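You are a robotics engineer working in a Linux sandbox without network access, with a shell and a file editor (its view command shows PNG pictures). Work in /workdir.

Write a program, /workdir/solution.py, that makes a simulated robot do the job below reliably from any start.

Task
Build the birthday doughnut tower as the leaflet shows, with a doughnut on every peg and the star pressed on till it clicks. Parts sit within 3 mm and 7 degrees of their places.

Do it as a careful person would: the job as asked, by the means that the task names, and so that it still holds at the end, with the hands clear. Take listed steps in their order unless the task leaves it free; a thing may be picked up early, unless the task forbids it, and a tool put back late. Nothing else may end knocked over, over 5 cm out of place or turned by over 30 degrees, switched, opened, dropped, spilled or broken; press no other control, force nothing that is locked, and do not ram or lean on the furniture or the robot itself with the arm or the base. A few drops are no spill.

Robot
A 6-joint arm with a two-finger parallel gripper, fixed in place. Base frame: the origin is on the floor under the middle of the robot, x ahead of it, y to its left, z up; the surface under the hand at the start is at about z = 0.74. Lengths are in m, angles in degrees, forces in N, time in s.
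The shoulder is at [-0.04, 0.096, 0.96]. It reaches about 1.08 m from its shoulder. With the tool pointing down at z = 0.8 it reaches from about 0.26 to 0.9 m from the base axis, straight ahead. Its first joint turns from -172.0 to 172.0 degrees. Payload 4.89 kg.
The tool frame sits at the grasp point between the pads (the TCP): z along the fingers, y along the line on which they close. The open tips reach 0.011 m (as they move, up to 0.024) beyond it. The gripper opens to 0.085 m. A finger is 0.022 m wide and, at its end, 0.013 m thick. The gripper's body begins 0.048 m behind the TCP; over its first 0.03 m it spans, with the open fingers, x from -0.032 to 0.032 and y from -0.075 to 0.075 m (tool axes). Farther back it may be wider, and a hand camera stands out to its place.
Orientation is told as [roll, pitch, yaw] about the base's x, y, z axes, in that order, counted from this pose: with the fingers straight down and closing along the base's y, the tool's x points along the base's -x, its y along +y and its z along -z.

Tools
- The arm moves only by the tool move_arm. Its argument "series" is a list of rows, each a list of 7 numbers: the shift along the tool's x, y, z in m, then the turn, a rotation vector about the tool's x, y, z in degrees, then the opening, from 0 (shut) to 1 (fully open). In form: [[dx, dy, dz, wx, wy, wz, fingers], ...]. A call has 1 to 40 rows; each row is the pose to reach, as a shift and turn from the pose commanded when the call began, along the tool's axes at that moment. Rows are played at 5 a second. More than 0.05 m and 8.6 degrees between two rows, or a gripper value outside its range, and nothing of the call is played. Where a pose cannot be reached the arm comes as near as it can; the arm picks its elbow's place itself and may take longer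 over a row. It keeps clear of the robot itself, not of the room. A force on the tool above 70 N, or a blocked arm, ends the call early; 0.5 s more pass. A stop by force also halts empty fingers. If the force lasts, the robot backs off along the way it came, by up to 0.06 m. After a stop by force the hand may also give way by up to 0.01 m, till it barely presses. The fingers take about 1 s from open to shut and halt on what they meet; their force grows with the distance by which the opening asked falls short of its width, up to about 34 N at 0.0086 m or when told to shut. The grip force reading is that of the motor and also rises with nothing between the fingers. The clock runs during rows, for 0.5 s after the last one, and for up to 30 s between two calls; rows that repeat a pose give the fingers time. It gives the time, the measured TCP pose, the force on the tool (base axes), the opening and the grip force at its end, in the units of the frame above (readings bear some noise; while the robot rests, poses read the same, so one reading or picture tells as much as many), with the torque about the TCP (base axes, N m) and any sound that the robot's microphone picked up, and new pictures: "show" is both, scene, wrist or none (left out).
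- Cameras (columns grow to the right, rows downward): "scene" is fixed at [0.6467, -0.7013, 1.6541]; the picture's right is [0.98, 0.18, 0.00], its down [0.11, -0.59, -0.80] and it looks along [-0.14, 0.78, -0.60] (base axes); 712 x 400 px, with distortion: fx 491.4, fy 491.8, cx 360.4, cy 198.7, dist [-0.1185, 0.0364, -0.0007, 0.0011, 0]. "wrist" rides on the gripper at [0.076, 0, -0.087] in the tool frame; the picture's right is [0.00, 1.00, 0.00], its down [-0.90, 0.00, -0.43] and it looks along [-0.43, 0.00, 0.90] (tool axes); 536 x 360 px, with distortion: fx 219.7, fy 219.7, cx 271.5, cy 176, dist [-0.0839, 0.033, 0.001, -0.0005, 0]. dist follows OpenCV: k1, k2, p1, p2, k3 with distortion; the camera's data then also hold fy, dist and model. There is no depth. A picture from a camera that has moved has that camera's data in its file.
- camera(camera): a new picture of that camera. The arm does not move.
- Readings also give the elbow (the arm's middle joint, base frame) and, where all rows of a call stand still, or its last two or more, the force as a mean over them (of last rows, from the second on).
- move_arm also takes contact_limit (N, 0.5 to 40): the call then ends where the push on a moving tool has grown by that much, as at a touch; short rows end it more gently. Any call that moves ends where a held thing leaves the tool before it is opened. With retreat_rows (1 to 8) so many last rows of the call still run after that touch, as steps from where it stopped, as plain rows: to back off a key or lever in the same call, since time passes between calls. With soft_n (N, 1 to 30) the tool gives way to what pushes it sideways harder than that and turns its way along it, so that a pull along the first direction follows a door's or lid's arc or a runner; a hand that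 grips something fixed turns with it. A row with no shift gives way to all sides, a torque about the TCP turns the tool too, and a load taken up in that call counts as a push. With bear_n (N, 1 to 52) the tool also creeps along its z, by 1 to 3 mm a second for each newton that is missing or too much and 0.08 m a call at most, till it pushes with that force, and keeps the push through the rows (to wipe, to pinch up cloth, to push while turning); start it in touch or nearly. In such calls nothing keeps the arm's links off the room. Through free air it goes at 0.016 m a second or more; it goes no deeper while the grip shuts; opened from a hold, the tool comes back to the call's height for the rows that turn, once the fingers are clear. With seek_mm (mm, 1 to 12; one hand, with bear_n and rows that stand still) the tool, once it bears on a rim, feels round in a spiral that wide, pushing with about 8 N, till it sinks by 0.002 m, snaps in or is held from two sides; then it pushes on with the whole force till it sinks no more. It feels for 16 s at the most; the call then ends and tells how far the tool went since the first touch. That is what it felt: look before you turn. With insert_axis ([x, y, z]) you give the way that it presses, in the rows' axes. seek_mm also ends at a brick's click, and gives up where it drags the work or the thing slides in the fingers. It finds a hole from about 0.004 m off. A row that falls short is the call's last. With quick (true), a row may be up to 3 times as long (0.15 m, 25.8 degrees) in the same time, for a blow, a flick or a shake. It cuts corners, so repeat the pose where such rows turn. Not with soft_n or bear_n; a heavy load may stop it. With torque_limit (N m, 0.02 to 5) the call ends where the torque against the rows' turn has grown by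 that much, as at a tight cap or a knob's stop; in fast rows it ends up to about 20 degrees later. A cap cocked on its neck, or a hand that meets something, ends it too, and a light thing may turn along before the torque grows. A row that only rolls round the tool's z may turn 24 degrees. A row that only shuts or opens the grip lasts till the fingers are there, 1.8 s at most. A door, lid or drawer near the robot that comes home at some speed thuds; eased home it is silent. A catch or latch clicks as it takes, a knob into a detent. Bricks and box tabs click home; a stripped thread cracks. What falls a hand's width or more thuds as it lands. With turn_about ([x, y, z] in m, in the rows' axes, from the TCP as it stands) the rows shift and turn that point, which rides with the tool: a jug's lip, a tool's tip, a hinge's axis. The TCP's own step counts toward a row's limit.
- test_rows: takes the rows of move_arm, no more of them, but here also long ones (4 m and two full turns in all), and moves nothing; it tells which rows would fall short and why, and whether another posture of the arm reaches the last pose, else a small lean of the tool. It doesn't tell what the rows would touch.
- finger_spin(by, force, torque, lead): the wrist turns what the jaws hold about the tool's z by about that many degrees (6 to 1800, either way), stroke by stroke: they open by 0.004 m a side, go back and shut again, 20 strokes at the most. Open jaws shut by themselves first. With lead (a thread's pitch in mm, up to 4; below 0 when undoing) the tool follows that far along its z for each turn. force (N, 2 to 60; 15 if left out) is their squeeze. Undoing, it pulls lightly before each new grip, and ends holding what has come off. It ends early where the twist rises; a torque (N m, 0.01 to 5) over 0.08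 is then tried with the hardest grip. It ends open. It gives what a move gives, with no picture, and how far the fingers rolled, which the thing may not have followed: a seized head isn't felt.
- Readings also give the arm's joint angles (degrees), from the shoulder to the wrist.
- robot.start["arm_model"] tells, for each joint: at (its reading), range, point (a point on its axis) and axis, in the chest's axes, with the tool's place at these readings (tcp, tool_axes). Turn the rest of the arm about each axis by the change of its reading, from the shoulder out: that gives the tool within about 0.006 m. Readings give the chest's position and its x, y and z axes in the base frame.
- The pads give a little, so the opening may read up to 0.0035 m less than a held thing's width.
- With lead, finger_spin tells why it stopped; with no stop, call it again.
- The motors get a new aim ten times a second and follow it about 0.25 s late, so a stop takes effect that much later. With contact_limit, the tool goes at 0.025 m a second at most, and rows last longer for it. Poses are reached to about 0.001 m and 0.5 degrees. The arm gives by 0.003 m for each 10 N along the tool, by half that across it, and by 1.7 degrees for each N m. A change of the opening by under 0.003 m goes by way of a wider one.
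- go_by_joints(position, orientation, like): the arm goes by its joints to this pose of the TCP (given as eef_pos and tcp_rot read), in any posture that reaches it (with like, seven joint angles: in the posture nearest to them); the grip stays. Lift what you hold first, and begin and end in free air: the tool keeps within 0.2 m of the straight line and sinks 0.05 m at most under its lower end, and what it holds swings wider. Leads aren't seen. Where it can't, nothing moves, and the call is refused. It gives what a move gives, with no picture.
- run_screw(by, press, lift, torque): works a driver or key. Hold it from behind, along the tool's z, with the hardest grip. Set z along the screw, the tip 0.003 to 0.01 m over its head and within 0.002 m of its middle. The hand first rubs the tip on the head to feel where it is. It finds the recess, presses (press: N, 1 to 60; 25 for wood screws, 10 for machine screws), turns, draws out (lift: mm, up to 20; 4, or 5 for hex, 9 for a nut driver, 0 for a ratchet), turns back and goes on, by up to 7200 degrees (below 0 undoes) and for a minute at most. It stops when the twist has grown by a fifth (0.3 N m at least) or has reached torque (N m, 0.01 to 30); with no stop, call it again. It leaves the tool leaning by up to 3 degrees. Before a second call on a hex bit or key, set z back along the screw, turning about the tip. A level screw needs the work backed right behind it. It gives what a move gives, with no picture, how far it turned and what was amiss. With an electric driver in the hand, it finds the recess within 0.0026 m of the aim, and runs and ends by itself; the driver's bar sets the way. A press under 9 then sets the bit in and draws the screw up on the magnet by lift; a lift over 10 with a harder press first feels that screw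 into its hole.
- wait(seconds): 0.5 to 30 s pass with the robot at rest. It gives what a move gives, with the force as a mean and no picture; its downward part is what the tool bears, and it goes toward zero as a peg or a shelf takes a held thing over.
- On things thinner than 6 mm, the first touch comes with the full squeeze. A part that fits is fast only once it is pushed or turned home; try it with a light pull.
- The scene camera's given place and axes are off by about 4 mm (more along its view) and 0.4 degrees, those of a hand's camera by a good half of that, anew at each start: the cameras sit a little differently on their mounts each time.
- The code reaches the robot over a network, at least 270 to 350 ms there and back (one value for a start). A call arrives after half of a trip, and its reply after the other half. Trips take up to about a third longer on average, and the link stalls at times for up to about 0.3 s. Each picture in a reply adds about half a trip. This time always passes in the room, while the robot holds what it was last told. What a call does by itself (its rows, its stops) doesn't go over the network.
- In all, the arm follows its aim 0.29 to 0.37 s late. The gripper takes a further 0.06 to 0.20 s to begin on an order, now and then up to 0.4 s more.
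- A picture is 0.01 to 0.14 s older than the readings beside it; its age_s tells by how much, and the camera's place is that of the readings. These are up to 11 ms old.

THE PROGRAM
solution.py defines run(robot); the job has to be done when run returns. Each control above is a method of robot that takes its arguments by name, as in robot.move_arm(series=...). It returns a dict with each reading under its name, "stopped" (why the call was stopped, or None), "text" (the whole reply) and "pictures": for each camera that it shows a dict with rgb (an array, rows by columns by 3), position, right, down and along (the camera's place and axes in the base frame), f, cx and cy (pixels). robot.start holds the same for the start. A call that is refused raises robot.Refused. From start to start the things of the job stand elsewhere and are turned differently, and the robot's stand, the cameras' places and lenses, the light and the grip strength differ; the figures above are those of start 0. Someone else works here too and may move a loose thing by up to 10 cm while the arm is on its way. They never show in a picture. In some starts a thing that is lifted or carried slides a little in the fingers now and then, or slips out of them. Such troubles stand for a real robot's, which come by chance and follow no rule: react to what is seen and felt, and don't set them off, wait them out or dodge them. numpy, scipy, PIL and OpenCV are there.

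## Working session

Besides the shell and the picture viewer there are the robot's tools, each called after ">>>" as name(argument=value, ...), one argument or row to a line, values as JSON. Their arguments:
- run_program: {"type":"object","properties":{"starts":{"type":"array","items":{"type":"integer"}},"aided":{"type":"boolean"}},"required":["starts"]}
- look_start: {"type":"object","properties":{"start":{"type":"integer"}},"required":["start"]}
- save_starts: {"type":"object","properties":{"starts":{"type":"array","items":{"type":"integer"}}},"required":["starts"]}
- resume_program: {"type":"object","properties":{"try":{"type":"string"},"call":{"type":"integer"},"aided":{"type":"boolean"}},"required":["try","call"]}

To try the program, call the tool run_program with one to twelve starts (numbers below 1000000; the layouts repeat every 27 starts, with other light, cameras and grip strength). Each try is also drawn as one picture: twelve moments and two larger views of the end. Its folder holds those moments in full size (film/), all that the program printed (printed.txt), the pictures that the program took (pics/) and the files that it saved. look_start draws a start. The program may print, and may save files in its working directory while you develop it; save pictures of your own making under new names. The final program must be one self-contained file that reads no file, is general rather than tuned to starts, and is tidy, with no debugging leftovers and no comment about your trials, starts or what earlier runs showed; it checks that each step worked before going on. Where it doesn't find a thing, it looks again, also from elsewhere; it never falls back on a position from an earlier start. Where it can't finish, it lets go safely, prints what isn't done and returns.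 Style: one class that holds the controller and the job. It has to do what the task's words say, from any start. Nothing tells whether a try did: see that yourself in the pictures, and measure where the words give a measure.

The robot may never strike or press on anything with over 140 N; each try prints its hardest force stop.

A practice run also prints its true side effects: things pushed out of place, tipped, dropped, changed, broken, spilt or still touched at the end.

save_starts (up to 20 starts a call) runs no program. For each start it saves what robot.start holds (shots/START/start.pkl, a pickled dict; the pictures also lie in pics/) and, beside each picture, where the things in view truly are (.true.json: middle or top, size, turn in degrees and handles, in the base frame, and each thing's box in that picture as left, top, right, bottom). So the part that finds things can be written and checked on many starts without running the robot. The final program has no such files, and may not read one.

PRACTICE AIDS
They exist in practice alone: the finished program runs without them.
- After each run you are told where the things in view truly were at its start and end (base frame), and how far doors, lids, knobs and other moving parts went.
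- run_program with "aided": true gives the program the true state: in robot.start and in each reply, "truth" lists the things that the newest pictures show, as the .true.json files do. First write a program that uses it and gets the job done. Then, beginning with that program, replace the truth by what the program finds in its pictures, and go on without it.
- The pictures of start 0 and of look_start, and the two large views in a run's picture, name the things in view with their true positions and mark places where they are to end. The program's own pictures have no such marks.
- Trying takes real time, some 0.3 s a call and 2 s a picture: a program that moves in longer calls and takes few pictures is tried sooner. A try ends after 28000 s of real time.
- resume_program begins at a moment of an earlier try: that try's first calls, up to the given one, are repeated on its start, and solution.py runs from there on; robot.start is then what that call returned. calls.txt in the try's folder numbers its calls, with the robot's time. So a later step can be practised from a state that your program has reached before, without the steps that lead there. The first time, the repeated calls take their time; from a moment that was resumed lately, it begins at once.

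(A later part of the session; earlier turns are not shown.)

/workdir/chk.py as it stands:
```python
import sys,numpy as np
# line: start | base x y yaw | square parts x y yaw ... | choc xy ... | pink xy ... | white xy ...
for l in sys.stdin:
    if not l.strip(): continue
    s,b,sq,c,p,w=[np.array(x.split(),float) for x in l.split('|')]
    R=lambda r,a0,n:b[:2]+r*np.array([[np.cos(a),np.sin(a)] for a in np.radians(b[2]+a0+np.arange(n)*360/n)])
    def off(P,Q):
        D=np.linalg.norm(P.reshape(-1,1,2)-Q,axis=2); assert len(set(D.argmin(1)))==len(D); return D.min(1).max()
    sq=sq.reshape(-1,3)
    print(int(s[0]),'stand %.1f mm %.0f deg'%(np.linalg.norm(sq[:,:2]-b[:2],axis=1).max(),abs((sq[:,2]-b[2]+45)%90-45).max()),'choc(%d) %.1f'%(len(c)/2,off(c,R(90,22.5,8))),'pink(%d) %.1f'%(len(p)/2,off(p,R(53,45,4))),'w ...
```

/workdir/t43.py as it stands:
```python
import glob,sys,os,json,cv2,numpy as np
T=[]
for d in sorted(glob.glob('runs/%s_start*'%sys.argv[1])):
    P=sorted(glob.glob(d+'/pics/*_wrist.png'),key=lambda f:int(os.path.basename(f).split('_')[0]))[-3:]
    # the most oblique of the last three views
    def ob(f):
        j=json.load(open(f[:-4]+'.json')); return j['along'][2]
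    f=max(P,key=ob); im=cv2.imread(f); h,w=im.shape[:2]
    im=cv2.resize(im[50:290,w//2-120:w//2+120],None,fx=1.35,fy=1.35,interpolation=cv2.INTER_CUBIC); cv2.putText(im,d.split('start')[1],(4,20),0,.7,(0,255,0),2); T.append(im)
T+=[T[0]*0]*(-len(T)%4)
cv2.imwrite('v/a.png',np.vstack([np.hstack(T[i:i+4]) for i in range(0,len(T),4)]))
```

View /workdir/v/a.png

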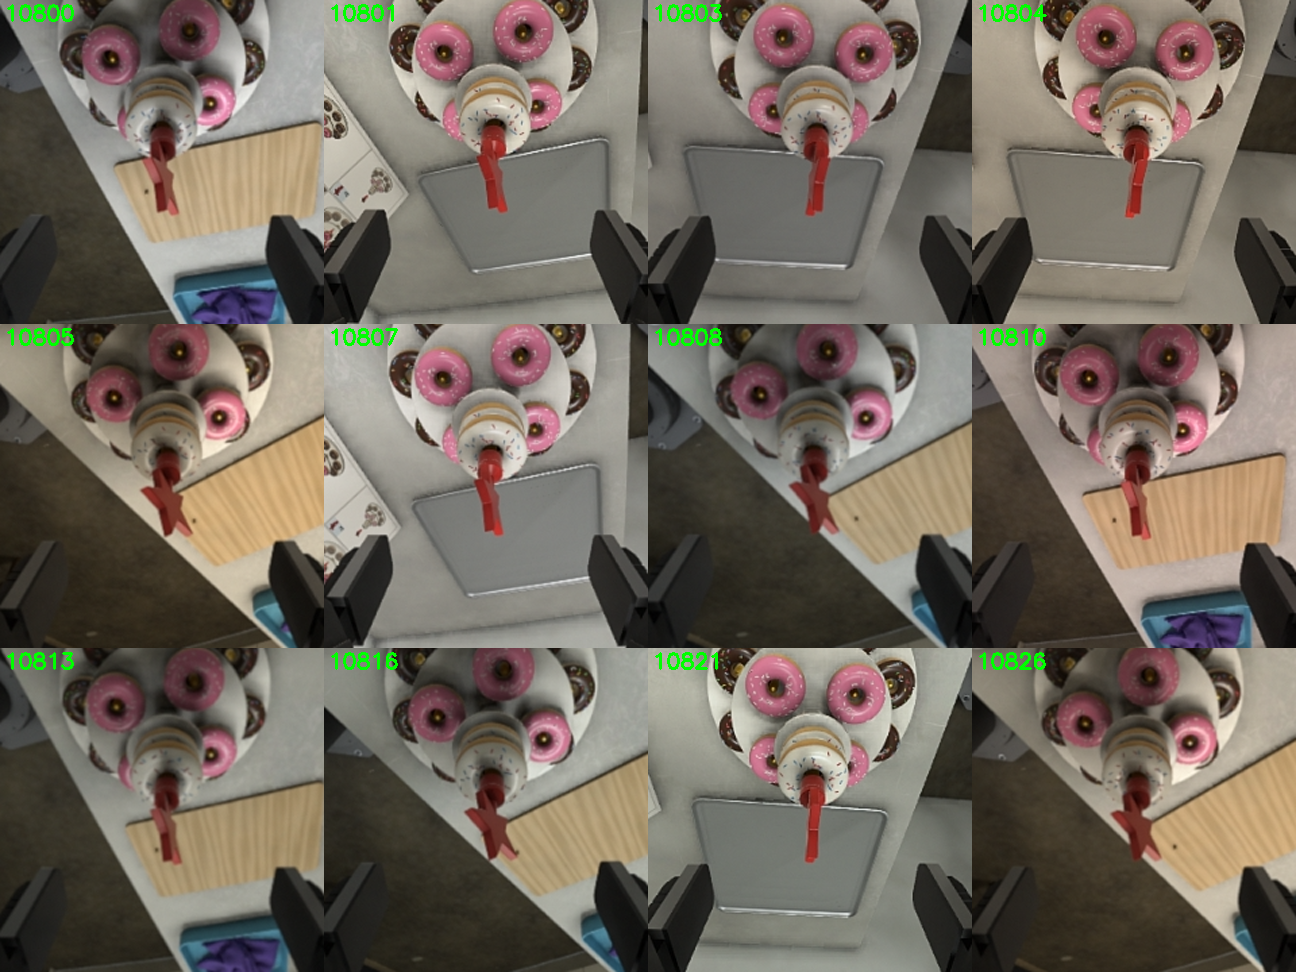

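View /workdir/runs/025_start10805/film.png

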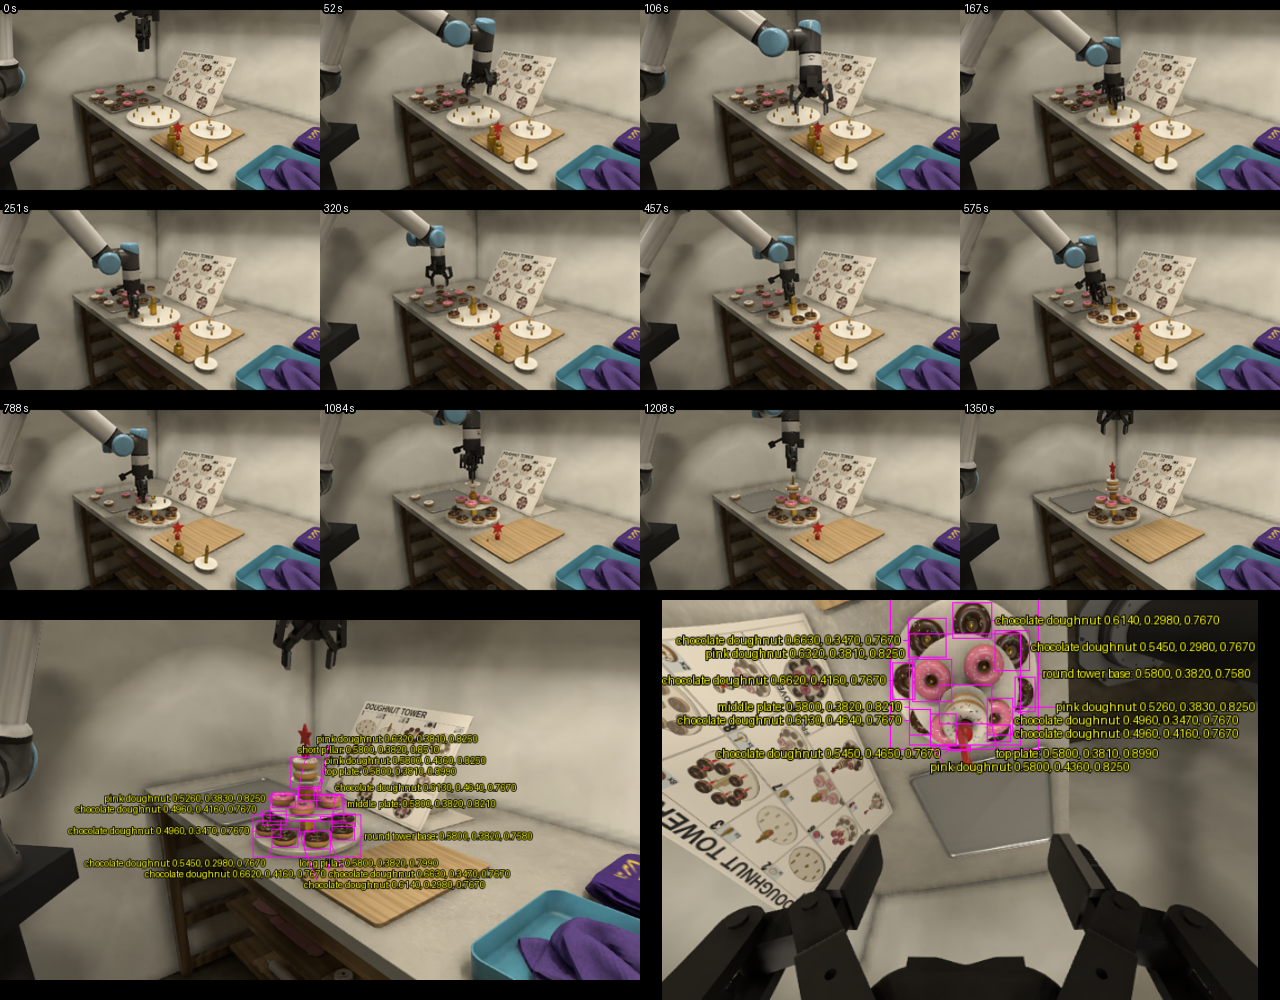

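>>> run_program(
  starts=[10802,10806,10809,10811,10812,10814,10815,10817,10818,10819,10820,10822],
)

```text
start 10802: the program ran to its end; ended at 1487 s after 511 calls; force stops 0; side effects: none; picture: runs/026_start10802/film.png
truly, at the start (base frame, m): round tower base middle [0.58, 0.382, 0.758], turned -45.0 degrees; long pillar middle [0.738, 0.518, 0.783], turned 56.0 degrees; middle plate middle [0.838, 0.265, 0.762], turned -48.0 degrees; short pillar middle [0.604, 0.137, 0.752], turned 162.0 degrees; top plate middle [0.738, 0.073, 0.788], turned -160.0 degrees; chocolate doughnut middle [0.151, 0.733, 0.751], turned -123.0 degrees; chocolate doughnut middle [0.371, 0.566, 0.755], turned 93.0 degrees; chocolate doughnut middle [0.358, 0.711, 0.755], turned 162.0 degrees; chocolate doughnut middle [0.528, 0.619, 0.755], turned -150.0 degrees; chocolate doughnut middle [0.371, 0.462, 0.755], turned -66.0 degrees; chocolate doughnut middle [0.326, 0.879, 0.751], turned -32.0 degrees; chocolate doughnut middle [0.202, 0.798, 0.751], turned 34.0 degrees; chocolate doughnut middle [0.598, 0.798, 0.751], turned -5.0 degrees; pink doughnut middle [0.214, 0.619, 0.755], turned 135.0 degrees; pink doughnut middle [0.424, 0.514, 0.755], turned 146.0 degrees; pink doughnut middle [0.457, 0.864, 0.751], turned 150.0 degrees
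truly, at the end (base frame, m): round tower base middle [0.58, 0.382, 0.758], turned -45.0 degrees; middle plate middle [0.581, 0.382, 0.821], turned -45.0 degrees; short pillar middle [0.58, 0.382, 0.851], turned 43.0 degrees; top plate middle [0.58, 0.383, 0.899], turned -135.0 degrees; chocolate doughnut middle [0.662, 0.347, 0.767], turned -173.0 degrees; chocolate doughnut middle [0.613, 0.465, 0.767], turned 28.0 degrees; chocolate doughnut middle [0.614, 0.299, 0.767], turned 107.0 degrees; chocolate doughnut middle [0.496, 0.416, 0.767], turned 143.0 degrees; chocolate doughnut middle [0.496, 0.348, 0.767], turned -44.0 degrees; chocolate doughnut middle [0.545, 0.3, 0.767], turned -100.0 degrees; chocolate doughnut middle [0.545, 0.465, 0.767], turned -31.0 degrees; chocolate doughnut middle [0.663, 0.417, 0.767], turned -106.0 degrees; pink doughnut middle [0.633, 0.383, 0.825], turned 96.0 degrees; pink doughnut middle [0.527, 0.383, 0.825], turned -167.0 degrees; pink doughnut middle [0.58, 0.329, 0.825], turned 167.0 degrees; pink doughnut middle [0.58, 0.436, 0.825], turned -163.0 degrees
The tower is built, and the star has clicked.

start 10806: the program ran to its end; ended at 1549 s after 540 calls; force stops 0; side effects: none; picture: runs/026_start10806/film.png
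truly, at the start (base frame, m): round tower base middle [0.393, 0.405, 0.758], turned -42.0 degrees; long pillar middle [0.692, 0.071, 0.783], turned -118.0 degrees; middle plate middle [0.651, 0.291, 0.762], turned -45.0 degrees; short pillar middle [0.487, 0.562, 0.761], turned 120.0 degrees; top plate middle [0.535, 0.183, 0.788], turned 41.0 degrees; chocolate doughnut middle [-0.029, 0.775, 0.751], turned 16.0 degrees; chocolate doughnut middle [0.194, 0.602, 0.755], turned 93.0 degrees; chocolate doughnut middle [0.084, 0.867, 0.751], turned 141.0 degrees; chocolate doughnut middle [0.351, 0.654, 0.755], turned -150.0 degrees; chocolate doughnut middle [0.194, 0.497, 0.755], turned -66.0 degrees; chocolate doughnut middle [0.386, 0.822, 0.751], turned 81.0 degrees; chocolate doughnut middle [0.09, 0.706, 0.755], turned -13.0 degrees; chocolate doughnut middle [0.177, 0.945, 0.751], turned 127.0 degrees; pink doughnut middle [0.037, 0.654, 0.755], turned 135.0 degrees; pink doughnut middle [0.192, 0.769, 0.755], turned 163.0 degrees; pink doughnut middle [0.329, 0.93, 0.751], turned 31.0 degrees
truly, at the end (base frame, m): round tower base middle [0.393, 0.405, 0.758], turned -42.0 degrees; middle plate middle [0.394, 0.405, 0.821], turned -44.0 degrees; short pillar middle [0.393, 0.405, 0.851], turned 136.0 degrees; top plate middle [0.393, 0.406, 0.899], turned 47.0 degrees; chocolate doughnut middle [0.308, 0.435, 0.767], turned -27.0 degrees; chocolate doughnut middle [0.477, 0.374, 0.767], turned 31.0 degrees; chocolate doughnut middle [0.423, 0.489, 0.767], turned 97.0 degrees; chocolate doughnut middle [0.431, 0.323, 0.767], turned 163.0 degrees; chocolate doughnut middle [0.312, 0.367, 0.767], turned -121.0 degrees; chocolate doughnut middle [0.362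, 0.321, 0.767], turned 19.0 degrees; chocolate doughnut middle [0.355, 0.486, 0.767], turned 41.0 degrees; chocolate doughnut middle [0.476, 0.443, 0.767], turned 164.0 degrees; pink doughnut middle [0.339, 0.403, 0.825], turned 84.0 degrees; pink doughnut middle [0.392, 0.458, 0.825], turned 179.0 degrees; pink doughnut middle [0.395, 0.351, 0.825], turned 50.0 degrees; pink doughnut middle [0.447, 0.406, 0.825], turned 24.0 degrees
The tower is built, and the star has clicked.

start 10809: the program ran to its end; ended at 1511 s after 531 calls; force stops 0; side effects: none; picture: runs/026_start10809/film.png
truly, at the start (base frame, m): round tower base middle [0.544, 0.342, 0.758], turned -134.0 degrees; long pillar middle [0.762, 0.154, 0.792], turned 158.0 degrees; middle plate middle [0.944, 0.229, 0.762], turned -59.0 degrees; short pillar middle [0.628, 0.112, 0.761], turned -152.0 degrees; top plate middle [0.815, 0.062, 0.788], turned -120.0 degrees; chocolate doughnut middle [0.267, 0.566, 0.755], turned -172.0 degrees; chocolate doughnut middle [0.57, 0.843, 0.751], turned -77.0 degrees; chocolate doughnut middle [0.45, 0.93, 0.751], turned 132.0 degrees; chocolate doughnut middle [0.697, 0.461, 0.751], turned 116.0 degrees; chocolate doughnut middle [0.13, 0.68, 0.751], turned 176.0 degrees; chocolate doughnut middle [0.18, 0.786, 0.751], turned 21.0 degrees; chocolate doughnut middle [0.407, 0.589, 0.755], turned 164.0 degrees; pink doughnut middle [0.214, 0.619, 0.755], turned 135.0 degrees; pink doughnut middle [0.368, 0.45, 0.755], turned -31.0 degrees; pink doughnut middle [0.341, 0.717, 0.755], turned 38.0 degrees; pink doughnut middle [0.476, 0.671, 0.755], turned 157.0 degrees
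truly, at the end (base frame, m): round tower base middle [0.544, 0.342, 0.758], turned -134.0 degrees; middle plate middle [0.544, 0.342, 0.821], turned -44.0 degrees; short pillar middle [0.544, 0.343, 0.851], turned -134.0 degrees; top plate middle [0.544, 0.343, 0.899], turned -132.0 degrees; chocolate doughnut middle [0.51, 0.259, 0.767], turned 111.0 degrees; chocolate doughnut middle [0.46, 0.306, 0.767], turned 176.0 degrees; chocolate doughnut middle [0.626, 0.377, 0.767], turned 4.0 degrees; chocolate doughnut middle [0.579, 0.26, 0.767], turned 97.0 degrees; chocolate doughnut middle [0.458, 0.375, 0.767], turned 131.0 degrees; chocolate doughnut middle [0.627, 0.309, 0.767], turned -62.0 degrees; chocolate doughnut middle [0.575, 0.425, 0.767], turned 143.0 degrees; chocolate doughnut middle [0.507, 0.424, 0.767], turned -23.0 degrees; pink doughnut middle [0.596, 0.344, 0.825], turned 86.0 degrees; pink doughnut middle [0.491, 0.341, 0.825], turned -78.0 degrees; pink doughnut middle [0.543, 0.395, 0.825], turned 61.0 degrees; pink doughnut middle [0.545, 0.29, 0.825], turned -163.0 degrees
Setback: the white is not where it was.
The tower is built, and the star has clicked.

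start 10811: the program ran to its end; ended at 1434 s after 508 calls; force stops 0; side effects: none; picture: runs/026_start10811/film.png
truly, at the start (base frame, m): round tower base middle [0.417, 0.454, 0.758], turned -44.0 degrees; long pillar middle [0.719, 0.429, 0.792], turned -8.0 degrees; middle plate middle [0.784, 0.328, 0.762], turned -42.0 degrees; short pillar middle [0.759, 0.195, 0.752], turned -17.0 degrees; top plate middle [0.649, 0.111, 0.783], turned -19.0 degrees; chocolate doughnut middle [0.345, 0.944, 0.751], turned 136.0 degrees; chocolate doughnut middle [0.23, 0.637, 0.755], turned 93.0 degrees; chocolate doughnut middle [0.177, 0.794, 0.755], turned -161.0 degrees; chocolate doughnut middle [0.387, 0.689, 0.755], turned -150.0 degrees; chocolate doughnut middle [0.543, 0.597, 0.751], turned -91.0 degrees; chocolate doughnut middle [0.23, 0.846, 0.755], turned 51.0 degrees; chocolate doughnut middle [0.113, 0.924, 0.751], turned -105.0 degrees; chocolate doughnut middle [0.282, 0.689, 0.755], turned -55.0 degrees; pink doughnut middle [0.035, 0.866, 0.751], turned -139.0 degrees; pink doughnut middle [0.282, 0.585, 0.755], turned 146.0 degrees; pink doughnut middle [0.23, 0.742, 0.755], turned -108.0 degrees
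truly, at the end (base frame, m): round tower base middle [0.417, 0.454, 0.758], turned -44.0 degrees; middle plate middle [0.417, 0.455, 0.821], turned -44.0 degrees; short pillar middle [0.417, 0.454, 0.851], turned -134.0 degrees; top plate middle [0.417, 0.455, 0.899], turned 48.0 degrees; chocolate doughnut middle [0.499, 0.489, 0.767], turned -169.0 degrees; chocolate doughnut middle [0.38, 0.537, 0.767], turned 53.0 degrees; chocolate doughnut middle [0.449, 0.538, 0.767], turned -132.0 degrees; chocolate doughnut middle [0.383, 0.371, 0.767], turned 159.0 degrees; chocolate doughnut middle [0.5, 0.421, 0.767], turned -93.0 degrees; chocolate doughnut middle [0.452, 0.372, 0.767], turned 11.0 degrees; chocolate doughnut middle [0.333, 0.418, 0.767], turned -98.0 degrees; chocolate doughnut middle [0.332, 0.487, 0.767], turned -101.0 degrees; pink doughnut middle [0.415, 0.508, 0.825], turned -156.0 degrees; pink doughnut middle [0.469, 0.455, 0.825], turned 70.0 degrees; pink doughnut middle [0.418, 0.401, 0.825], turned -142.0 degrees; pink doughnut middle [0.364, 0.453, 0.825], turned 102.0 degrees
The tower is built, and the star has clicked.

start 10812: the program ran to its end; ended at 2006 s after 706 calls; force stops 0; side effects: none; picture: runs/026_start10812/film.png
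truly, at the start (base frame, m): round tower base middle [0.536, 0.35, 0.758], turned -46.0 degrees; long pillar middle [0.613, 0.531, 0.783], turned -81.0 degrees; middle plate middle [0.848, 0.192, 0.762], turned 57.0 degrees; short pillar middle [0.657, 0.505, 0.761], turned -41.0 degrees; top plate middle [0.707, 0.035, 0.788], turned 64.0 degrees; chocolate doughnut middle [0.231, 0.531, 0.755], turned -172.0 degrees; chocolate doughnut middle [0.336, 0.531, 0.755], turned 93.0 degrees; chocolate doughnut middle [0.106, 0.64, 0.751], turned -20.0 degrees; chocolate doughnut middle [0.493, 0.583, 0.755], turned -150.0 degrees; chocolate doughnut middle [0.336, 0.426, 0.755], turned -66.0 degrees; chocolate doughnut middle [0.305, 0.724, 0.755], turned 138.0 degrees; chocolate doughnut middle [0.46, 0.775, 0.751], turned 78.0 degrees; chocolate doughnut middle [0.254, 0.809, 0.751], turned 55.0 degrees; pink doughnut middle [0.174, 0.729, 0.751], turned 0.0 degrees; pink doughnut middle [0.388, 0.479, 0.755], turned 146.0 degrees; pink doughnut middle [0.336, 0.636, 0.755], turned -108.0 degrees
truly, at the end (base frame, m): round tower base middle [0.536, 0.35, 0.758], turned -46.0 degrees; middle plate middle [0.536, 0.351, 0.821], turned 44.0 degrees; short pillar middle [0.536, 0.351, 0.851], turned -44.0 degrees; top plate middle [0.536, 0.352, 0.899], turned 136.0 degrees; chocolate doughnut middle [0.571, 0.432, 0.767], turned 120.0 degrees; chocolate doughnut middle [0.617, 0.314, 0.767], turned 31.0 degrees; chocolate doughnut middle [0.568, 0.267, 0.767], turned -109.0 degrees; chocolate doughnut middle [0.452, 0.386, 0.767], turned 167.0 degrees; chocolate doughnut middle [0.451, 0.318, 0.767], turned -49.0 degrees; chocolate doughnut middle [0.502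, 0.433, 0.767], turned 119.0 degrees; chocolate doughnut middle [0.62, 0.382, 0.767], turned 122.0 degrees; chocolate doughnut middle [0.499, 0.268, 0.767], turned -29.0 degrees; pink doughnut middle [0.537, 0.404, 0.825], turned 12.0 degrees; pink doughnut middle [0.483, 0.353, 0.825], turned -168.0 degrees; pink doughnut middle [0.588, 0.35, 0.825], turned -121.0 degrees; pink doughnut middle [0.535, 0.298, 0.825], turned -171.0 degrees
Setback: the pink slipped out of the fingers.
The tower is built, and the star has clicked.

start 10814: the program ran to its end; ended at 1520 s after 507 calls; force stops 0; side effects: none; picture: runs/026_start10814/film.png
truly, at the start (base frame, m): round tower base middle [0.454, 0.411, 0.758], turned -46.0 degrees; long pillar middle [0.736, 0.062, 0.783], turned -108.0 degrees; middle plate middle [0.775, 0.247, 0.762], turned 45.0 degrees; short pillar middle [0.678, 0.477, 0.761], turned -144.0 degrees; top plate middle [0.641, 0.076, 0.788], turned 134.0 degrees; chocolate doughnut middle [0.161, 0.602, 0.755], turned -172.0 degrees; chocolate doughnut middle [0.265, 0.602, 0.755], turned 93.0 degrees; chocolate doughnut middle [0.213, 0.759, 0.755], turned -161.0 degrees; chocolate doughnut middle [0.422, 0.654, 0.755], turned -150.0 degrees; chocolate doughnut middle [0.322, 0.532, 0.755], turned -142.0 degrees; chocolate doughnut middle [0.265, 0.811, 0.755], turned 51.0 degrees; chocolate doughnut middle [0.067, 0.81, 0.751], turned -144.0 degrees; chocolate doughnut middle [0.51, 0.827, 0.751], turned 133.0 degrees; pink doughnut middle [0.108, 0.654, 0.755], turned 135.0 degrees; pink doughnut middle [0.225, 0.929, 0.751], turned -47.0 degrees; pink doughnut middle [0.352, 0.869, 0.751], turned 10.0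 degrees
truly, at the end (base frame, m): round tower base middle [0.454, 0.411, 0.758], turned -46.0 degrees; middle plate middle [0.455, 0.411, 0.821], turned 42.0 degrees; top plate middle [0.454, 0.412, 0.899], turned 135.0 degrees; chocolate doughnut middle [0.537, 0.375, 0.767], turned 119.0 degrees; chocolate doughnut middle [0.421, 0.494, 0.767], turned 54.0 degrees; chocolate doughnut middle [0.487, 0.327, 0.767], turned -140.0 degrees; chocolate doughnut middle [0.489, 0.494, 0.767], turned 148.0 degrees; chocolate doughnut middle [0.37, 0.377, 0.767], turned -149.0 degrees; chocolate doughnut middle [0.417, 0.329, 0.767], turned 39.0 degrees; chocolate doughnut middle [0.372, 0.447, 0.767], turned 153.0 degrees; chocolate doughnut middle [0.539, 0.443, 0.767], turned -143.0 degrees; pink doughnut middle [0.401, 0.414, 0.825], turned 92.0 degrees; pink doughnut middle [0.457, 0.464, 0.825], turned -42.0 degrees; pink doughnut middle [0.452, 0.358, 0.825], turned 41.0 degrees; pink doughnut middle [0.507, 0.41, 0.825], turned 138.0 degrees; white doughnut middle [0.454, 0.411, 0.889], turned -147.0 degrees
The tower is built, and the star has clicked.

start 10815: the program ran to its end; ended at 1425 s after 513 calls; force stops 0; side effects: none; picture: runs/026_start10815/film.png
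truly, at the start (base frame, m): round tower base middle [0.509, 0.382, 0.758], turned -45.0 degrees; long pillar middle [0.569, 0.553, 0.783], turned 167.0 degrees; middle plate middle [0.757, 0.255, 0.762], turned -45.0 degrees; short pillar middle [0.751, -0.012, 0.761], turned -67.0 degrees; top plate middle [0.808, 0.064, 0.779], turned 69.0 degrees; chocolate doughnut middle [0.196, 0.566, 0.755], turned -172.0 degrees; chocolate doughnut middle [0.53, 0.82, 0.751], turned 28.0 degrees; chocolate doughnut middle [0.431, 0.57, 0.755], turned -168.0 degrees; chocolate doughnut middle [0.301, 0.462, 0.755], turned -66.0 degrees; chocolate doughnut middle [0.196, 0.671, 0.755], turned -13.0 degrees; chocolate doughnut middle [0.427, 0.865, 0.751], turned 87.0 degrees; pink doughnut middle [0.144, 0.619, 0.755], turned 135.0 degrees; pink doughnut middle [0.353, 0.514, 0.755], turned 146.0 degrees; pink doughnut middle [0.343, 0.958, 0.751], turned -87.0 degrees; pink doughnut middle [0.405, 0.671, 0.755], turned 157.0 degrees; white doughnut middle [0.248, 0.514, 0.755], turned -119.0 degrees
truly, at the end (base frame, m): round tower base middle [0.509, 0.382, 0.758], turned -45.0 degrees; middle plate middle [0.51, 0.382, 0.821], turned -45.0 degrees; short pillar middle [0.51, 0.382, 0.851], turned -45.0 degrees; top plate middle [0.51, 0.382, 0.899], turned 136.0 degrees; chocolate doughnut middle [0.592, 0.347, 0.767], turned 126.0 degrees; chocolate doughnut middle [0.475, 0.464, 0.767], turned -4.0 degrees; chocolate doughnut middle [0.592, 0.416, 0.767], turned 103.0 degrees; chocolate doughnut middle [0.474, 0.298, 0.767], turned 170.0 degrees; chocolate doughnut middle [0.426, 0.416, 0.767], turned -119.0 degrees; chocolate doughnut middle [0.544, 0.298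, 0.767], turned -110.0 degrees; chocolate doughnut middle [0.543, 0.465, 0.767], turned -56.0 degrees; chocolate doughnut middle [0.426, 0.347, 0.767], turned 116.0 degrees; pink doughnut middle [0.458, 0.381, 0.825], turned 96.0 degrees; pink doughnut middle [0.562, 0.382, 0.825], turned 62.0 degrees; pink doughnut middle [0.51, 0.329, 0.825], turned -71.0 degrees; pink doughnut middle [0.509, 0.435, 0.825], turned -171.0 degrees
The tower is built, and the star has clicked.

start 10817: the program ran to its end; ended at 1465 s after 503 calls; force stops 0; side effects: none; picture: runs/026_start10817/film.png
truly, at the start (base frame, m): round tower base middle [0.474, 0.346, 0.758], turned -45.0 degrees; long pillar middle [0.823, 0.126, 0.783], turned 10.0 degrees; middle plate middle [0.731, 0.231, 0.762], turned -45.0 degrees; short pillar middle [0.468, 0.131, 0.752], turned -16.0 degrees; top plate middle [0.698, 0.063, 0.788], turned 35.0 degrees; chocolate doughnut middle [0.161, 0.531, 0.755], turned -172.0 degrees; chocolate doughnut middle [0.366, 0.65, 0.755], turned 143.0 degrees; chocolate doughnut middle [0.222, 0.899, 0.751], turned -3.0 degrees; chocolate doughnut middle [0.422, 0.583, 0.755], turned -150.0 degrees; chocolate doughnut middle [0.265, 0.426, 0.755], turned -66.0 degrees; chocolate doughnut middle [0.291, 0.735, 0.755], turned -28.0 degrees; chocolate doughnut middle [0.161, 0.636, 0.755], turned -13.0 degrees; chocolate doughnut middle [0.317, 0.583, 0.755], turned -55.0 degrees; pink doughnut middle [0.108, 0.583, 0.755], turned 135.0 degrees; pink doughnut middle [0.317, 0.479, 0.755], turned 146.0 degrees; pink doughnut middle [0.461, 0.739, 0.751], turned -8.0 degrees
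truly, at the end (base frame, m): round tower base middle [0.474, 0.346, 0.758], turned -45.0 degrees; middle plate middle [0.474, 0.346, 0.821], turned -45.0 degrees; top plate middle [0.474, 0.346, 0.899], turned 44.0 degrees; chocolate doughnut middle [0.557, 0.311, 0.767], turned 121.0 degrees; chocolate doughnut middle [0.391, 0.38, 0.767], turned 135.0 degrees; chocolate doughnut middle [0.44, 0.263, 0.767], turned -101.0 degrees; chocolate doughnut middle [0.508, 0.262, 0.767], turned 152.0 degrees; chocolate doughnut middle [0.39, 0.311, 0.767], turned -46.0 degrees; chocolate doughnut middle [0.558, 0.38, 0.767], turned 11.0 degrees; chocolate doughnut middle [0.44, 0.429, 0.767], turned -36.0 degrees; chocolate doughnut middle [0.509, 0.429, 0.767], turned -85.0 degrees; pink doughnut middle [0.421, 0.346, 0.825], turned 90.0 degrees; pink doughnut middle [0.527, 0.346, 0.825], turned -172.0 degrees; pink doughnut middle [0.474, 0.399, 0.825], turned 29.0 degrees; pink doughnut middle [0.474, 0.294, 0.825], turned 157.0 degrees; white doughnut middle [0.474, 0.346, 0.889], turned -149.0 degrees
The tower is built, and the star has clicked.

start 10818: the program ran to its end; ended at 1712 s after 585 calls; force stops 0; side effects: none; picture: runs/026_start10818/film.png
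truly, at the start (base frame, m): round tower base middle [0.362, 0.446, 0.758], turned -48.0 degrees; long pillar middle [0.502, 0.188, 0.792], turned -92.0 degrees; middle plate middle [0.703, 0.243, 0.762], turned -132.0 degrees; short pillar middle [0.596, 0.435, 0.77], turned 148.0 degrees; top plate middle [0.571, 0.084, 0.782], turned 12.0 degrees; chocolate doughnut middle [0.054, 0.637, 0.755], turned -172.0 degrees; chocolate doughnut middle [-0.044, 0.852, 0.751], turned 118.0 degrees; chocolate doughnut middle [0.366, 0.883, 0.751], turned -76.0 degrees; chocolate doughnut middle [0.316, 0.689, 0.755], turned -150.0 degrees; chocolate doughnut middle [0.057, 0.766, 0.755], turned -17.0 degrees; chocolate doughnut middle [-0.119, 0.746, 0.751], turned 31.0 degrees; chocolate doughnut middle [0.1, 0.961, 0.751], turned -37.0 degrees; chocolate doughnut middle [0.211, 0.689, 0.755], turned -55.0 degrees; pink doughnut middle [0.002, 0.689, 0.755], turned 135.0 degrees; pink doughnut middle [0.252, 0.607, 0.755], turned 180.0 degrees; pink doughnut middle [0.159, 0.742, 0.755], turned -108.0 degrees
truly, at the end (base frame, m): round tower base middle [0.449, 0.486, 0.758], turned -47.0 degrees; middle plate middle [0.449, 0.485, 0.821], turned -137.0 degrees; short pillar middle [0.449, 0.485, 0.851], turned -140.0 degrees; top plate middle [0.449, 0.485, 0.899], turned 41.0 degrees; chocolate doughnut middle [0.412, 0.403, 0.767], turned 128.0 degrees; chocolate doughnut middle [0.486, 0.567, 0.767], turned 38.0 degrees; chocolate doughnut middle [0.364, 0.454, 0.767], turned -47.0 degrees; chocolate doughnut middle [0.417, 0.57, 0.767], turned 158.0 degrees; chocolate doughnut middle [0.367, 0.522, 0.767], turned -43.0 degrees; chocolate doughnut middle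 [0.481, 0.401, 0.767], turned -8.0 degrees; chocolate doughnut middle [0.532, 0.517, 0.767], turned -2.0 degrees; chocolate doughnut middle [0.531, 0.448, 0.767], turned -105.0 degrees; pink doughnut middle [0.396, 0.488, 0.825], turned 83.0 degrees; pink doughnut middle [0.451, 0.538, 0.825], turned 172.0 degrees; pink doughnut middle [0.502, 0.483, 0.825], turned -172.0 degrees; pink doughnut middle [0.447, 0.433, 0.825], turned 172.0 degrees
Setback: the base and its pegs were not made out.
The tower is built, and the star has clicked.

start 10819: the program ran to its end; ended at 1425 s after 492 calls; force stops 0; side effects: none; picture: runs/026_start10819/film.png
truly, at the start (base frame, m): round tower base middle [0.442, 0.402, 0.758], turned -45.0 degrees; long pillar middle [0.613, 0.139, 0.792], turned 114.0 degrees; middle plate middle [0.746, 0.283, 0.762], turned -48.0 degrees; short pillar middle [0.772, 0.103, 0.752], turned 161.0 degrees; top plate middle [0.664, 0.069, 0.788], turned -52.0 degrees; chocolate doughnut middle [0.161, 0.602, 0.755], turned -172.0 degrees; chocolate doughnut middle [0.392, 0.602, 0.755], turned -137.0 degrees; chocolate doughnut middle [0.213, 0.759, 0.755], turned -161.0 degrees; chocolate doughnut middle [0.464, 0.826, 0.751], turned 13.0 degrees; chocolate doughnut middle [0.265, 0.497, 0.755], turned -66.0 degrees; chocolate doughnut middle [0.293, 0.795, 0.755], turned 144.0 degrees; chocolate doughnut middle [0.095, 0.818, 0.751], turned -75.0 degrees; chocolate doughnut middle [0.317, 0.654, 0.755], turned -55.0 degrees; pink doughnut middle [0.108, 0.654, 0.755], turned 135.0 degrees; pink doughnut middle [0.633, 0.488, 0.751], turned -127.0 degrees; pink doughnut middle [0.227, 0.976, 0.751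], turned -35.0 degrees
truly, at the end (base frame, m): round tower base middle [0.442, 0.402, 0.758], turned -45.0 degrees; middle plate middle [0.442, 0.403, 0.821], turned -46.0 degrees; top plate middle [0.442, 0.403, 0.899], turned -43.0 degrees; chocolate doughnut middle [0.358, 0.367, 0.767], turned 134.0 degrees; chocolate doughnut middle [0.358, 0.436, 0.767], turned -147.0 degrees; chocolate doughnut middle [0.475, 0.485, 0.767], turned 108.0 degrees; chocolate doughnut middle [0.526, 0.436, 0.767], turned 123.0 degrees; chocolate doughnut middle [0.524, 0.368, 0.767], turned -129.0 degrees; chocolate doughnut middle [0.407, 0.319, 0.767], turned 73.0 degrees; chocolate doughnut middle [0.475, 0.319, 0.767], turned -144.0 degrees; chocolate doughnut middle [0.407, 0.486, 0.767], turned -71.0 degrees; pink doughnut middle [0.442, 0.456, 0.825], turned 94.0 degrees; pink doughnut middle [0.494, 0.403, 0.825], turned -157.0 degrees; pink doughnut middle [0.442, 0.349, 0.825], turned -43.0 degrees; pink doughnut middle [0.389, 0.404, 0.825], turned 52.0 degrees; white doughnut middle [0.441, 0.402, 0.889], turned -144.0 degrees
Setback: the fingers did not get the chocolate.
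The tower is built, and the star has clicked.

start 10820: the program ran to its end; ended at 1450 s after 506 calls; force stops 0; side effects: none; picture: runs/026_start10820/film.png
truly, at the start (base frame, m): round tower base middle [0.565, 0.364, 0.758], turned -50.0 degrees; long pillar middle [0.601, 0.137, 0.783], turned -132.0 degrees; middle plate middle [0.848, 0.261, 0.762], turned -47.0 degrees; short pillar middle [0.623, 0.119, 0.752], turned 70.0 degrees; top plate middle [0.735, 0.17, 0.788], turned -49.0 degrees; chocolate doughnut middle [0.267, 0.566, 0.755], turned -172.0 degrees; chocolate doughnut middle [0.238, 0.754, 0.751], turned 136.0 degrees; chocolate doughnut middle [0.349, 0.742, 0.755], turned -155.0 degrees; chocolate doughnut middle [0.528, 0.619, 0.755], turned -150.0 degrees; chocolate doughnut middle [0.371, 0.462, 0.755], turned -66.0 degrees; chocolate doughnut middle [0.52, 0.921, 0.751], turned -70.0 degrees; chocolate doughnut middle [0.387, 0.908, 0.751], turned 140.0 degrees; chocolate doughnut middle [0.424, 0.619, 0.755], turned -55.0 degrees; pink doughnut middle [0.156, 0.688, 0.751], turned 23.0 degrees; pink doughnut middle [0.452, 0.534, 0.755], turned 65.0 degrees; pink doughnut middle [0.476, 0.829, 0.751], turned 137.0 degrees
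truly, at the end (base frame, m): round tower base middle [0.565, 0.364, 0.758], turned -50.0 degrees; middle plate middle [0.566, 0.365, 0.821], turned -50.0 degrees; short pillar middle [0.565, 0.365, 0.851], turned -53.0 degrees; top plate middle [0.565, 0.365, 0.899], turned -52.0 degrees; chocolate doughnut middle [0.644, 0.323, 0.767], turned 122.0 degrees; chocolate doughnut middle [0.592, 0.279, 0.767], turned 124.0 degrees; chocolate doughnut middle [0.537, 0.45, 0.767], turned -122.0 degrees; chocolate doughnut middle [0.606, 0.445, 0.767], turned -66.0 degrees; chocolate doughnut middle [0.484, 0.406, 0.767], turned -38.0 degrees; chocolate doughnut middle [0.651, 0.393, 0.767], turned 129.0 degrees; chocolate doughnut middle [0.479, 0.336, 0.767], turned 162.0 degrees; chocolate doughnut middle [0.523, 0.285, 0.767], turned -85.0 degrees; pink doughnut middle [0.512, 0.37, 0.825], turned -41.0 degrees; pink doughnut middle [0.619, 0.361, 0.825], turned 110.0 degrees; pink doughnut middle [0.56, 0.312, 0.825], turned 162.0 degrees; pink doughnut middle [0.57, 0.418, 0.825], turned -169.0 degrees
Setback: the chocolate is not where it was.
Setback: the chocolate is not where it was.
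Setback: the white is not where it was.
The tower is built, and the star has clicked.

start 10822: the program ran to its end; ended at 1515 s after 536 calls; force stops 0; side effects: none; picture: runs/026_start10822/film.png
truly, at the start (base frame, m): round tower base middle [0.544, 0.417, 0.758], turned -45.0 degrees; long pillar middle [0.619, 0.598, 0.783], turned -125.0 degrees; middle plate middle [0.888, 0.277, 0.762], turned -45.0 degrees; short pillar middle [0.649, 0.17, 0.77], turned 83.0 degrees; top plate middle [0.708, 0.11, 0.788], turned -97.0 degrees; chocolate doughnut middle [0.077, 0.737, 0.751], turned 105.0 degrees; chocolate doughnut middle [0.336, 0.602, 0.755], turned 93.0 degrees; chocolate doughnut middle [0.284, 0.759, 0.755], turned -161.0 degrees; chocolate doughnut middle [0.455, 0.641, 0.755], turned 127.0 degrees; chocolate doughnut middle [0.336, 0.497, 0.755], turned -66.0 degrees; chocolate doughnut middle [0.336, 0.811, 0.755], turned 51.0 degrees; chocolate doughnut middle [0.203, 0.841, 0.751], turned 155.0 degrees; chocolate doughnut middle [0.185, 0.634, 0.755], turned -104.0 degrees; pink doughnut middle [0.296, 0.944, 0.751], turned -69.0 degrees; pink doughnut middle [0.388, 0.549, 0.755], turned 146.0 degrees; pink doughnut middle [0.397, 0.735, 0.755], turned 69.0 degrees
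truly, at the end (base frame, m): round tower base middle [0.545, 0.417, 0.758], turned -45.0 degrees; middle plate middle [0.545, 0.418, 0.821], turned -44.0 degrees; short pillar middle [0.545, 0.418, 0.851], turned 135.0 degrees; top plate middle [0.545, 0.419, 0.899], turned -45.0 degrees; chocolate doughnut middle [0.577, 0.501, 0.767], turned 51.0 degrees; chocolate doughnut middle [0.627, 0.383, 0.767], turned 24.0 degrees; chocolate doughnut middle [0.509, 0.501, 0.767], turned -120.0 degrees; chocolate doughnut middle [0.578, 0.334, 0.767], turned 87.0 degrees; chocolate doughnut middle [0.461, 0.452, 0.767], turned -165.0 degrees; chocolate doughnut middle [0.627, 0.452, 0.767], turned 140.0 degrees; chocolate doughnut middle [0.46, 0.382, 0.767], turned -177.0 degrees; chocolate doughnut middle [0.509, 0.335, 0.767], turned -142.0 degrees; pink doughnut middle [0.544, 0.365, 0.825], turned -52.0 degrees; pink doughnut middle [0.596, 0.418, 0.825], turned 55.0 degrees; pink doughnut middle [0.492, 0.418, 0.825], turned 52.0 degrees; pink doughnut middle [0.544, 0.471, 0.825], turned 154.0 degrees
The tower is built, and the star has clicked.
```

```bash
cd /workdir; python chk.py <<'E'
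10802|580 382 -45|581 382 -45 580 382 43 580 383 -135|662 347 613 465 614 299 496 416 496 348 545 300 545 465 663 417|633 383 527 383 580 329 580 436|
10806|393 405 -42|394 405 -44 393 405 136 393 406 47|308 435 477 374 423 489 431 323 312 367 362 321 355 486 476 443|339 403 392 458 395 351 447 406|
10809|544 342 -134|544 342 -44 544 343 -134 544 343 -132|510 259 460 306 626 377 579 260 458 375 627 309 575 425 507 424|596 344 491 341 543 395 545 290|
10811|417 454 -44|417 455 -44 417 454 -134 417 455 48|499 489 380 537 449 538 383 371 500 421 452 372 333 418 332 487|415 508 469 455 418 401 364 453|
10812|536 350 -46|536 351 44 536 351 -44 536 352 136|571 432 617 314 568 267 452 386 451 318 502 433 620 382 499 268|537 404 483 353 588 350 535 298|
10814|454 411 -46|455 411 42 454 412 135|537 375 421 494 487 327 489 494 370 377 417 329 372 447 539 443|401 414 457 464 452 358 507 410|454 411
10815|509 382 -45|510 382 -45 510 382 -45 510 382 136|592 347 475 464 592 416 474 298 426 416 544 298 543 465 426 347|458 381 562 382 510 329 509 435|
10817|474 346 -45|474 346 -45 474 346 44|557 311 391 380 440 263 508 262 390 311 558 380 440 429 509 429|421 346 527 346 474 399 474 294|474 346
10818|449 486 -47|449 485 -137 449 485 -140 449 485 41|412 403 486 567 364 454 417 570 367 522 481 401 532 517 531 448|396 488 451 538 502 483 447 433|
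10819|442 402 -45|442 403 -46 442 403 -43|358 367 358 436 475 485 526 436 524 368 407 319 475 319 407 486|442 456 494 403 442 349 389 404|441 402
10820|565 364 -50|566 365 -50 565 365 -53 565 365 -52|644 323 592 279 537 450 606 445 484 406 651 393 479 336 523 285|512 370 619 361 560 312 570 418|
10822|545 417 -45|545 418 -44 545 418 135 545 419 -45|577 501 627 383 509 501 578 334 461 452 627 452 460 382 509 335|544 365 596 418 492 418 544 471|
E
python t43.py 026; cmp solution.py v/final_d.py && echo same; head -c 1500 runs/026_start10818/calls.txt
```

```text
10802 stand 1.0 mm 2 deg choc(8) 1.4 pink(4) 1.0 
10806 stand 1.0 mm 2 deg choc(8) 1.9 pink(4) 2.1 
10809 stand 1.0 mm 2 deg choc(8) 2.3 pink(4) 1.5 
10811 stand 1.0 mm 2 deg choc(8) 1.5 pink(4) 1.5 
10812 stand 2.0 mm 2 deg choc(8) 1.6 pink(4) 2.1 
10814 stand 1.0 mm 2 deg choc(8) 1.6 pink(4) 2.1 white 0.0
10815 stand 1.0 mm 1 deg choc(8) 1.2 pink(4) 2.2 
10817 stand 0.0 mm 1 deg choc(8) 1.0 pink(4) 1.0 white 0.0
10818 stand 1.0 mm 3 deg choc(8) 1.4 pink(4) 1.2 
10819 stand 1.0 mm 2 deg choc(8) 1.4 pink(4) 2.0 white 1.0
10820 stand 1.4 mm 3 deg choc(8) 1.9 pink(4) 2.0 
10822 stand 2.0 mm 1 deg choc(8) 2.6 pink(4) 2.2 
same
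1 1.8 s move_arm
2 10.2 s move_arm
3 11.6 s move_arm
4 15.2 s move_arm
5 16.5 s move_arm
6 20.2 s move_arm
7 21.5 s move_arm
8 25.1 s move_arm
9 26.5 s move_arm
10 29.3 s move_arm
11 30.6 s move_arm
12 34.4 s move_arm
13 35.7 s move_arm
14 39.5 s move_arm
15 40.9 s move_arm
16 44.7 s move_arm
17 46.0 s move_arm
18 58.3 s move_arm
19 59.6 s move_arm
20 65.2 s move_arm
21 66.5 s move_arm
22 71.3 s move_arm
23 72.7 s move_arm
24 77.5 s move_arm
25 78.8 s move_arm
26 84.9 s move_arm
27 92.5 s move_arm
28 93.8 s move_arm
29 97.4 s move_arm
30 98.7 s move_arm
31 102.1 s move_arm
32 103.4 s move_arm
33 106.8 s move_arm
34 108.2 s move_arm
35 111.5 s move_arm
36 112.8 s move_arm
37 116.8 s move_arm
38 118.2 s move_arm
39 121.9 s move_arm
40 123.3 s move_arm
41 127.2 s move_arm
42 128.6 s move_arm
43 132.6 s move_arm
44 134.0 s move_arm
45 146.2 s move_arm
46 147.7 s move_arm
47 149.0 s move_arm
48 154.7 s move_arm
49 156.0 s move_arm
50 160.0 s move_arm
51 161.3 s move_arm
52 166.7 s move_arm
53 168.0 s move_arm
54 202.3 s move_arm
55 203.6 s move_arm
56 209.2 s move_arm
57 210.5 s move_arm
58 216.1 s move_arm
59 217.4 s move_arm
60 227.9 s move_arm
61 229.2 s move_arm
62 231.1 s move_arm
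63 234.6 s move_arm
64 236.1 s move_arm
65 238.1 s move_arm
66 239.4 s move_arm
67 243.9 s move_arm
68 246.6 s move_arm
69 247.9 s move_arm
70 249.5 s move_arm
71 252.1 s move_arm
72 253.6 s move_arm
73 255.4 s move_arm
74 257.1 s move_arm
75 259.0 s move_arm
76 260.3 s move_arm
77 267.1 s move_arm
```

View /workdir/v/a.png

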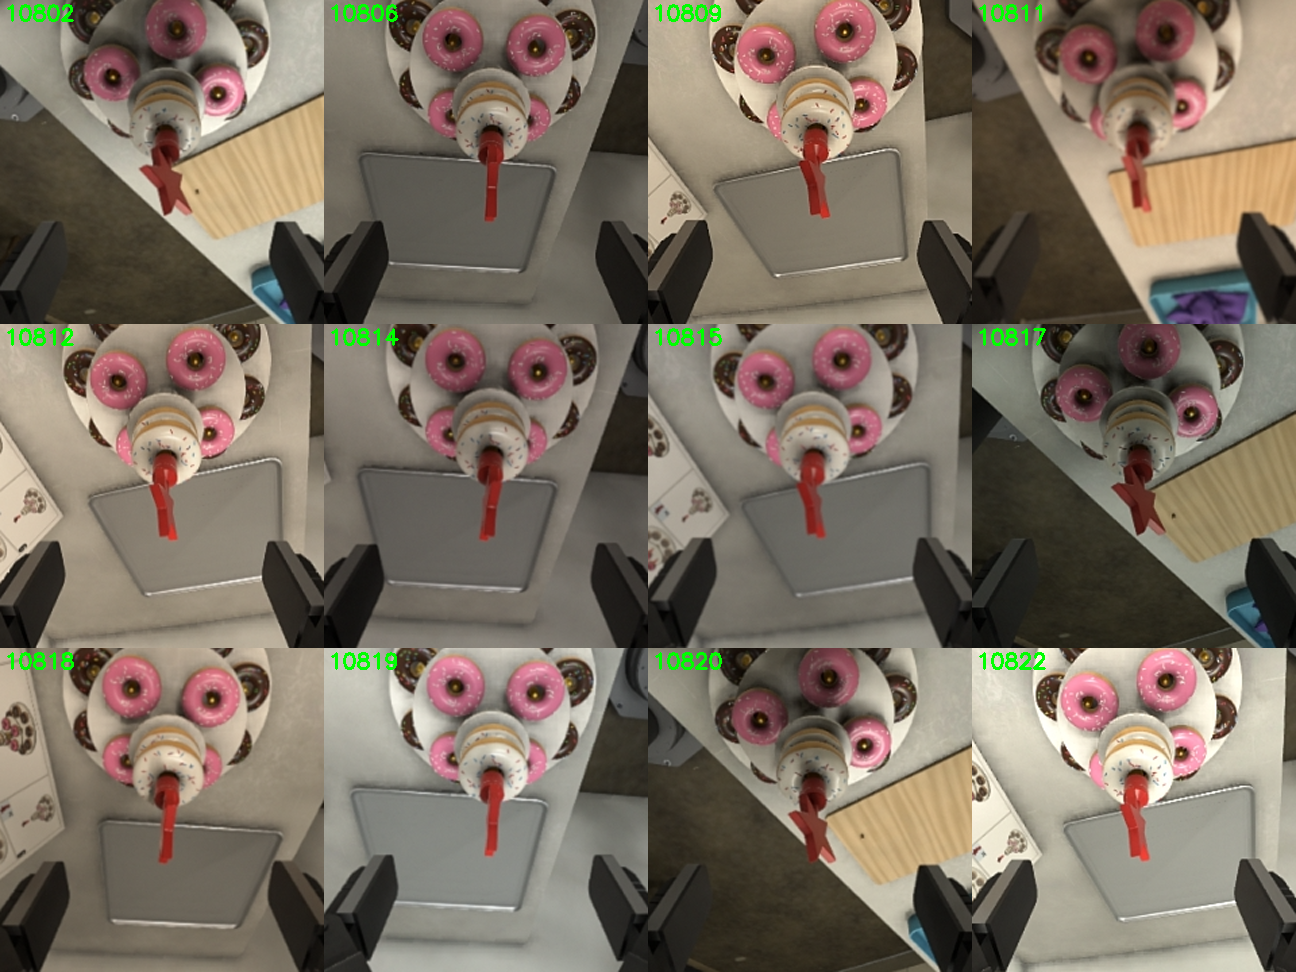

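View /workdir/runs/026_start10818/film.png

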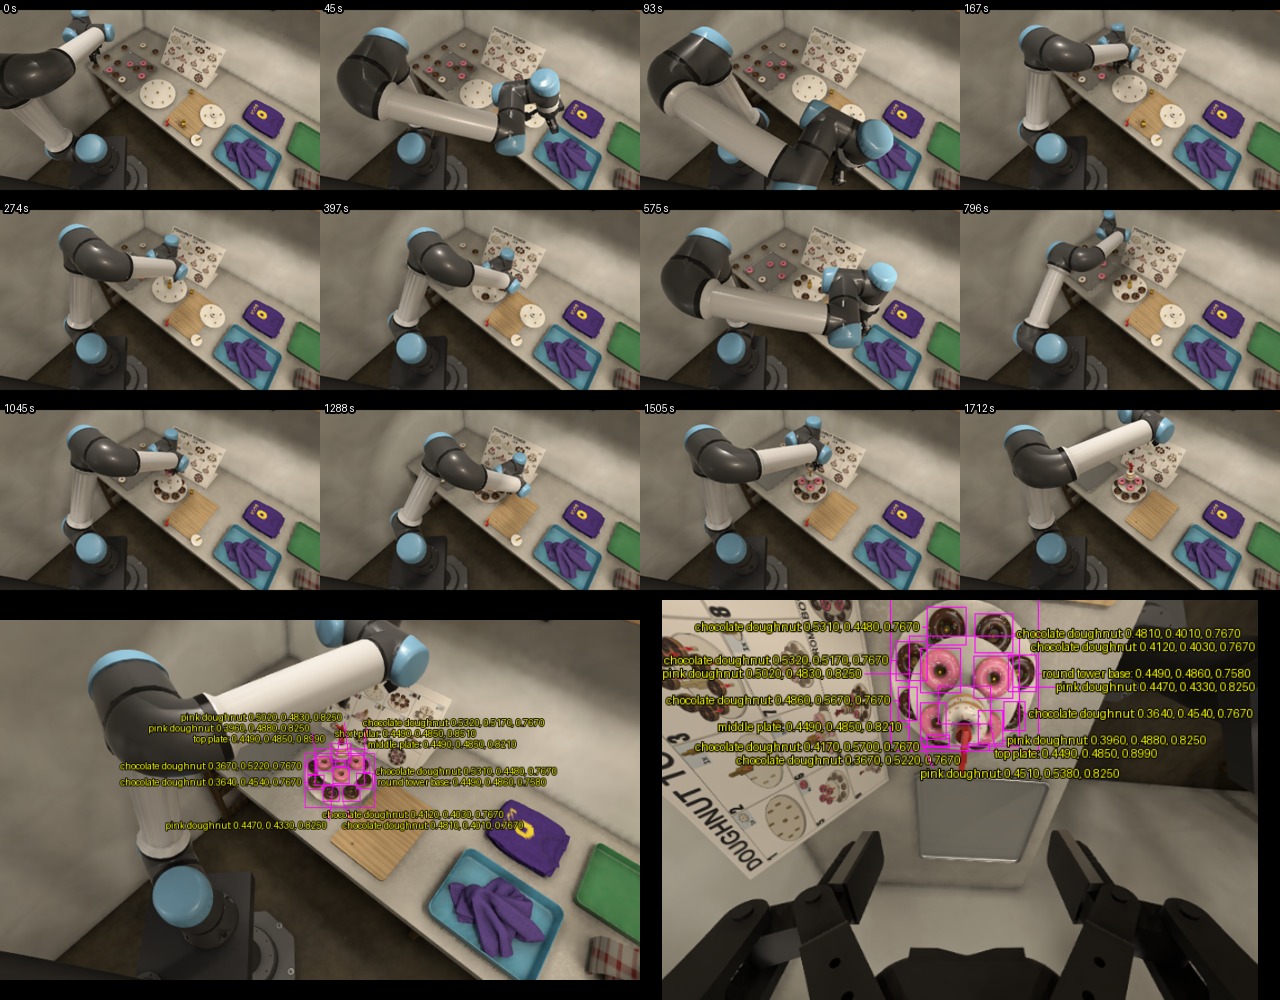

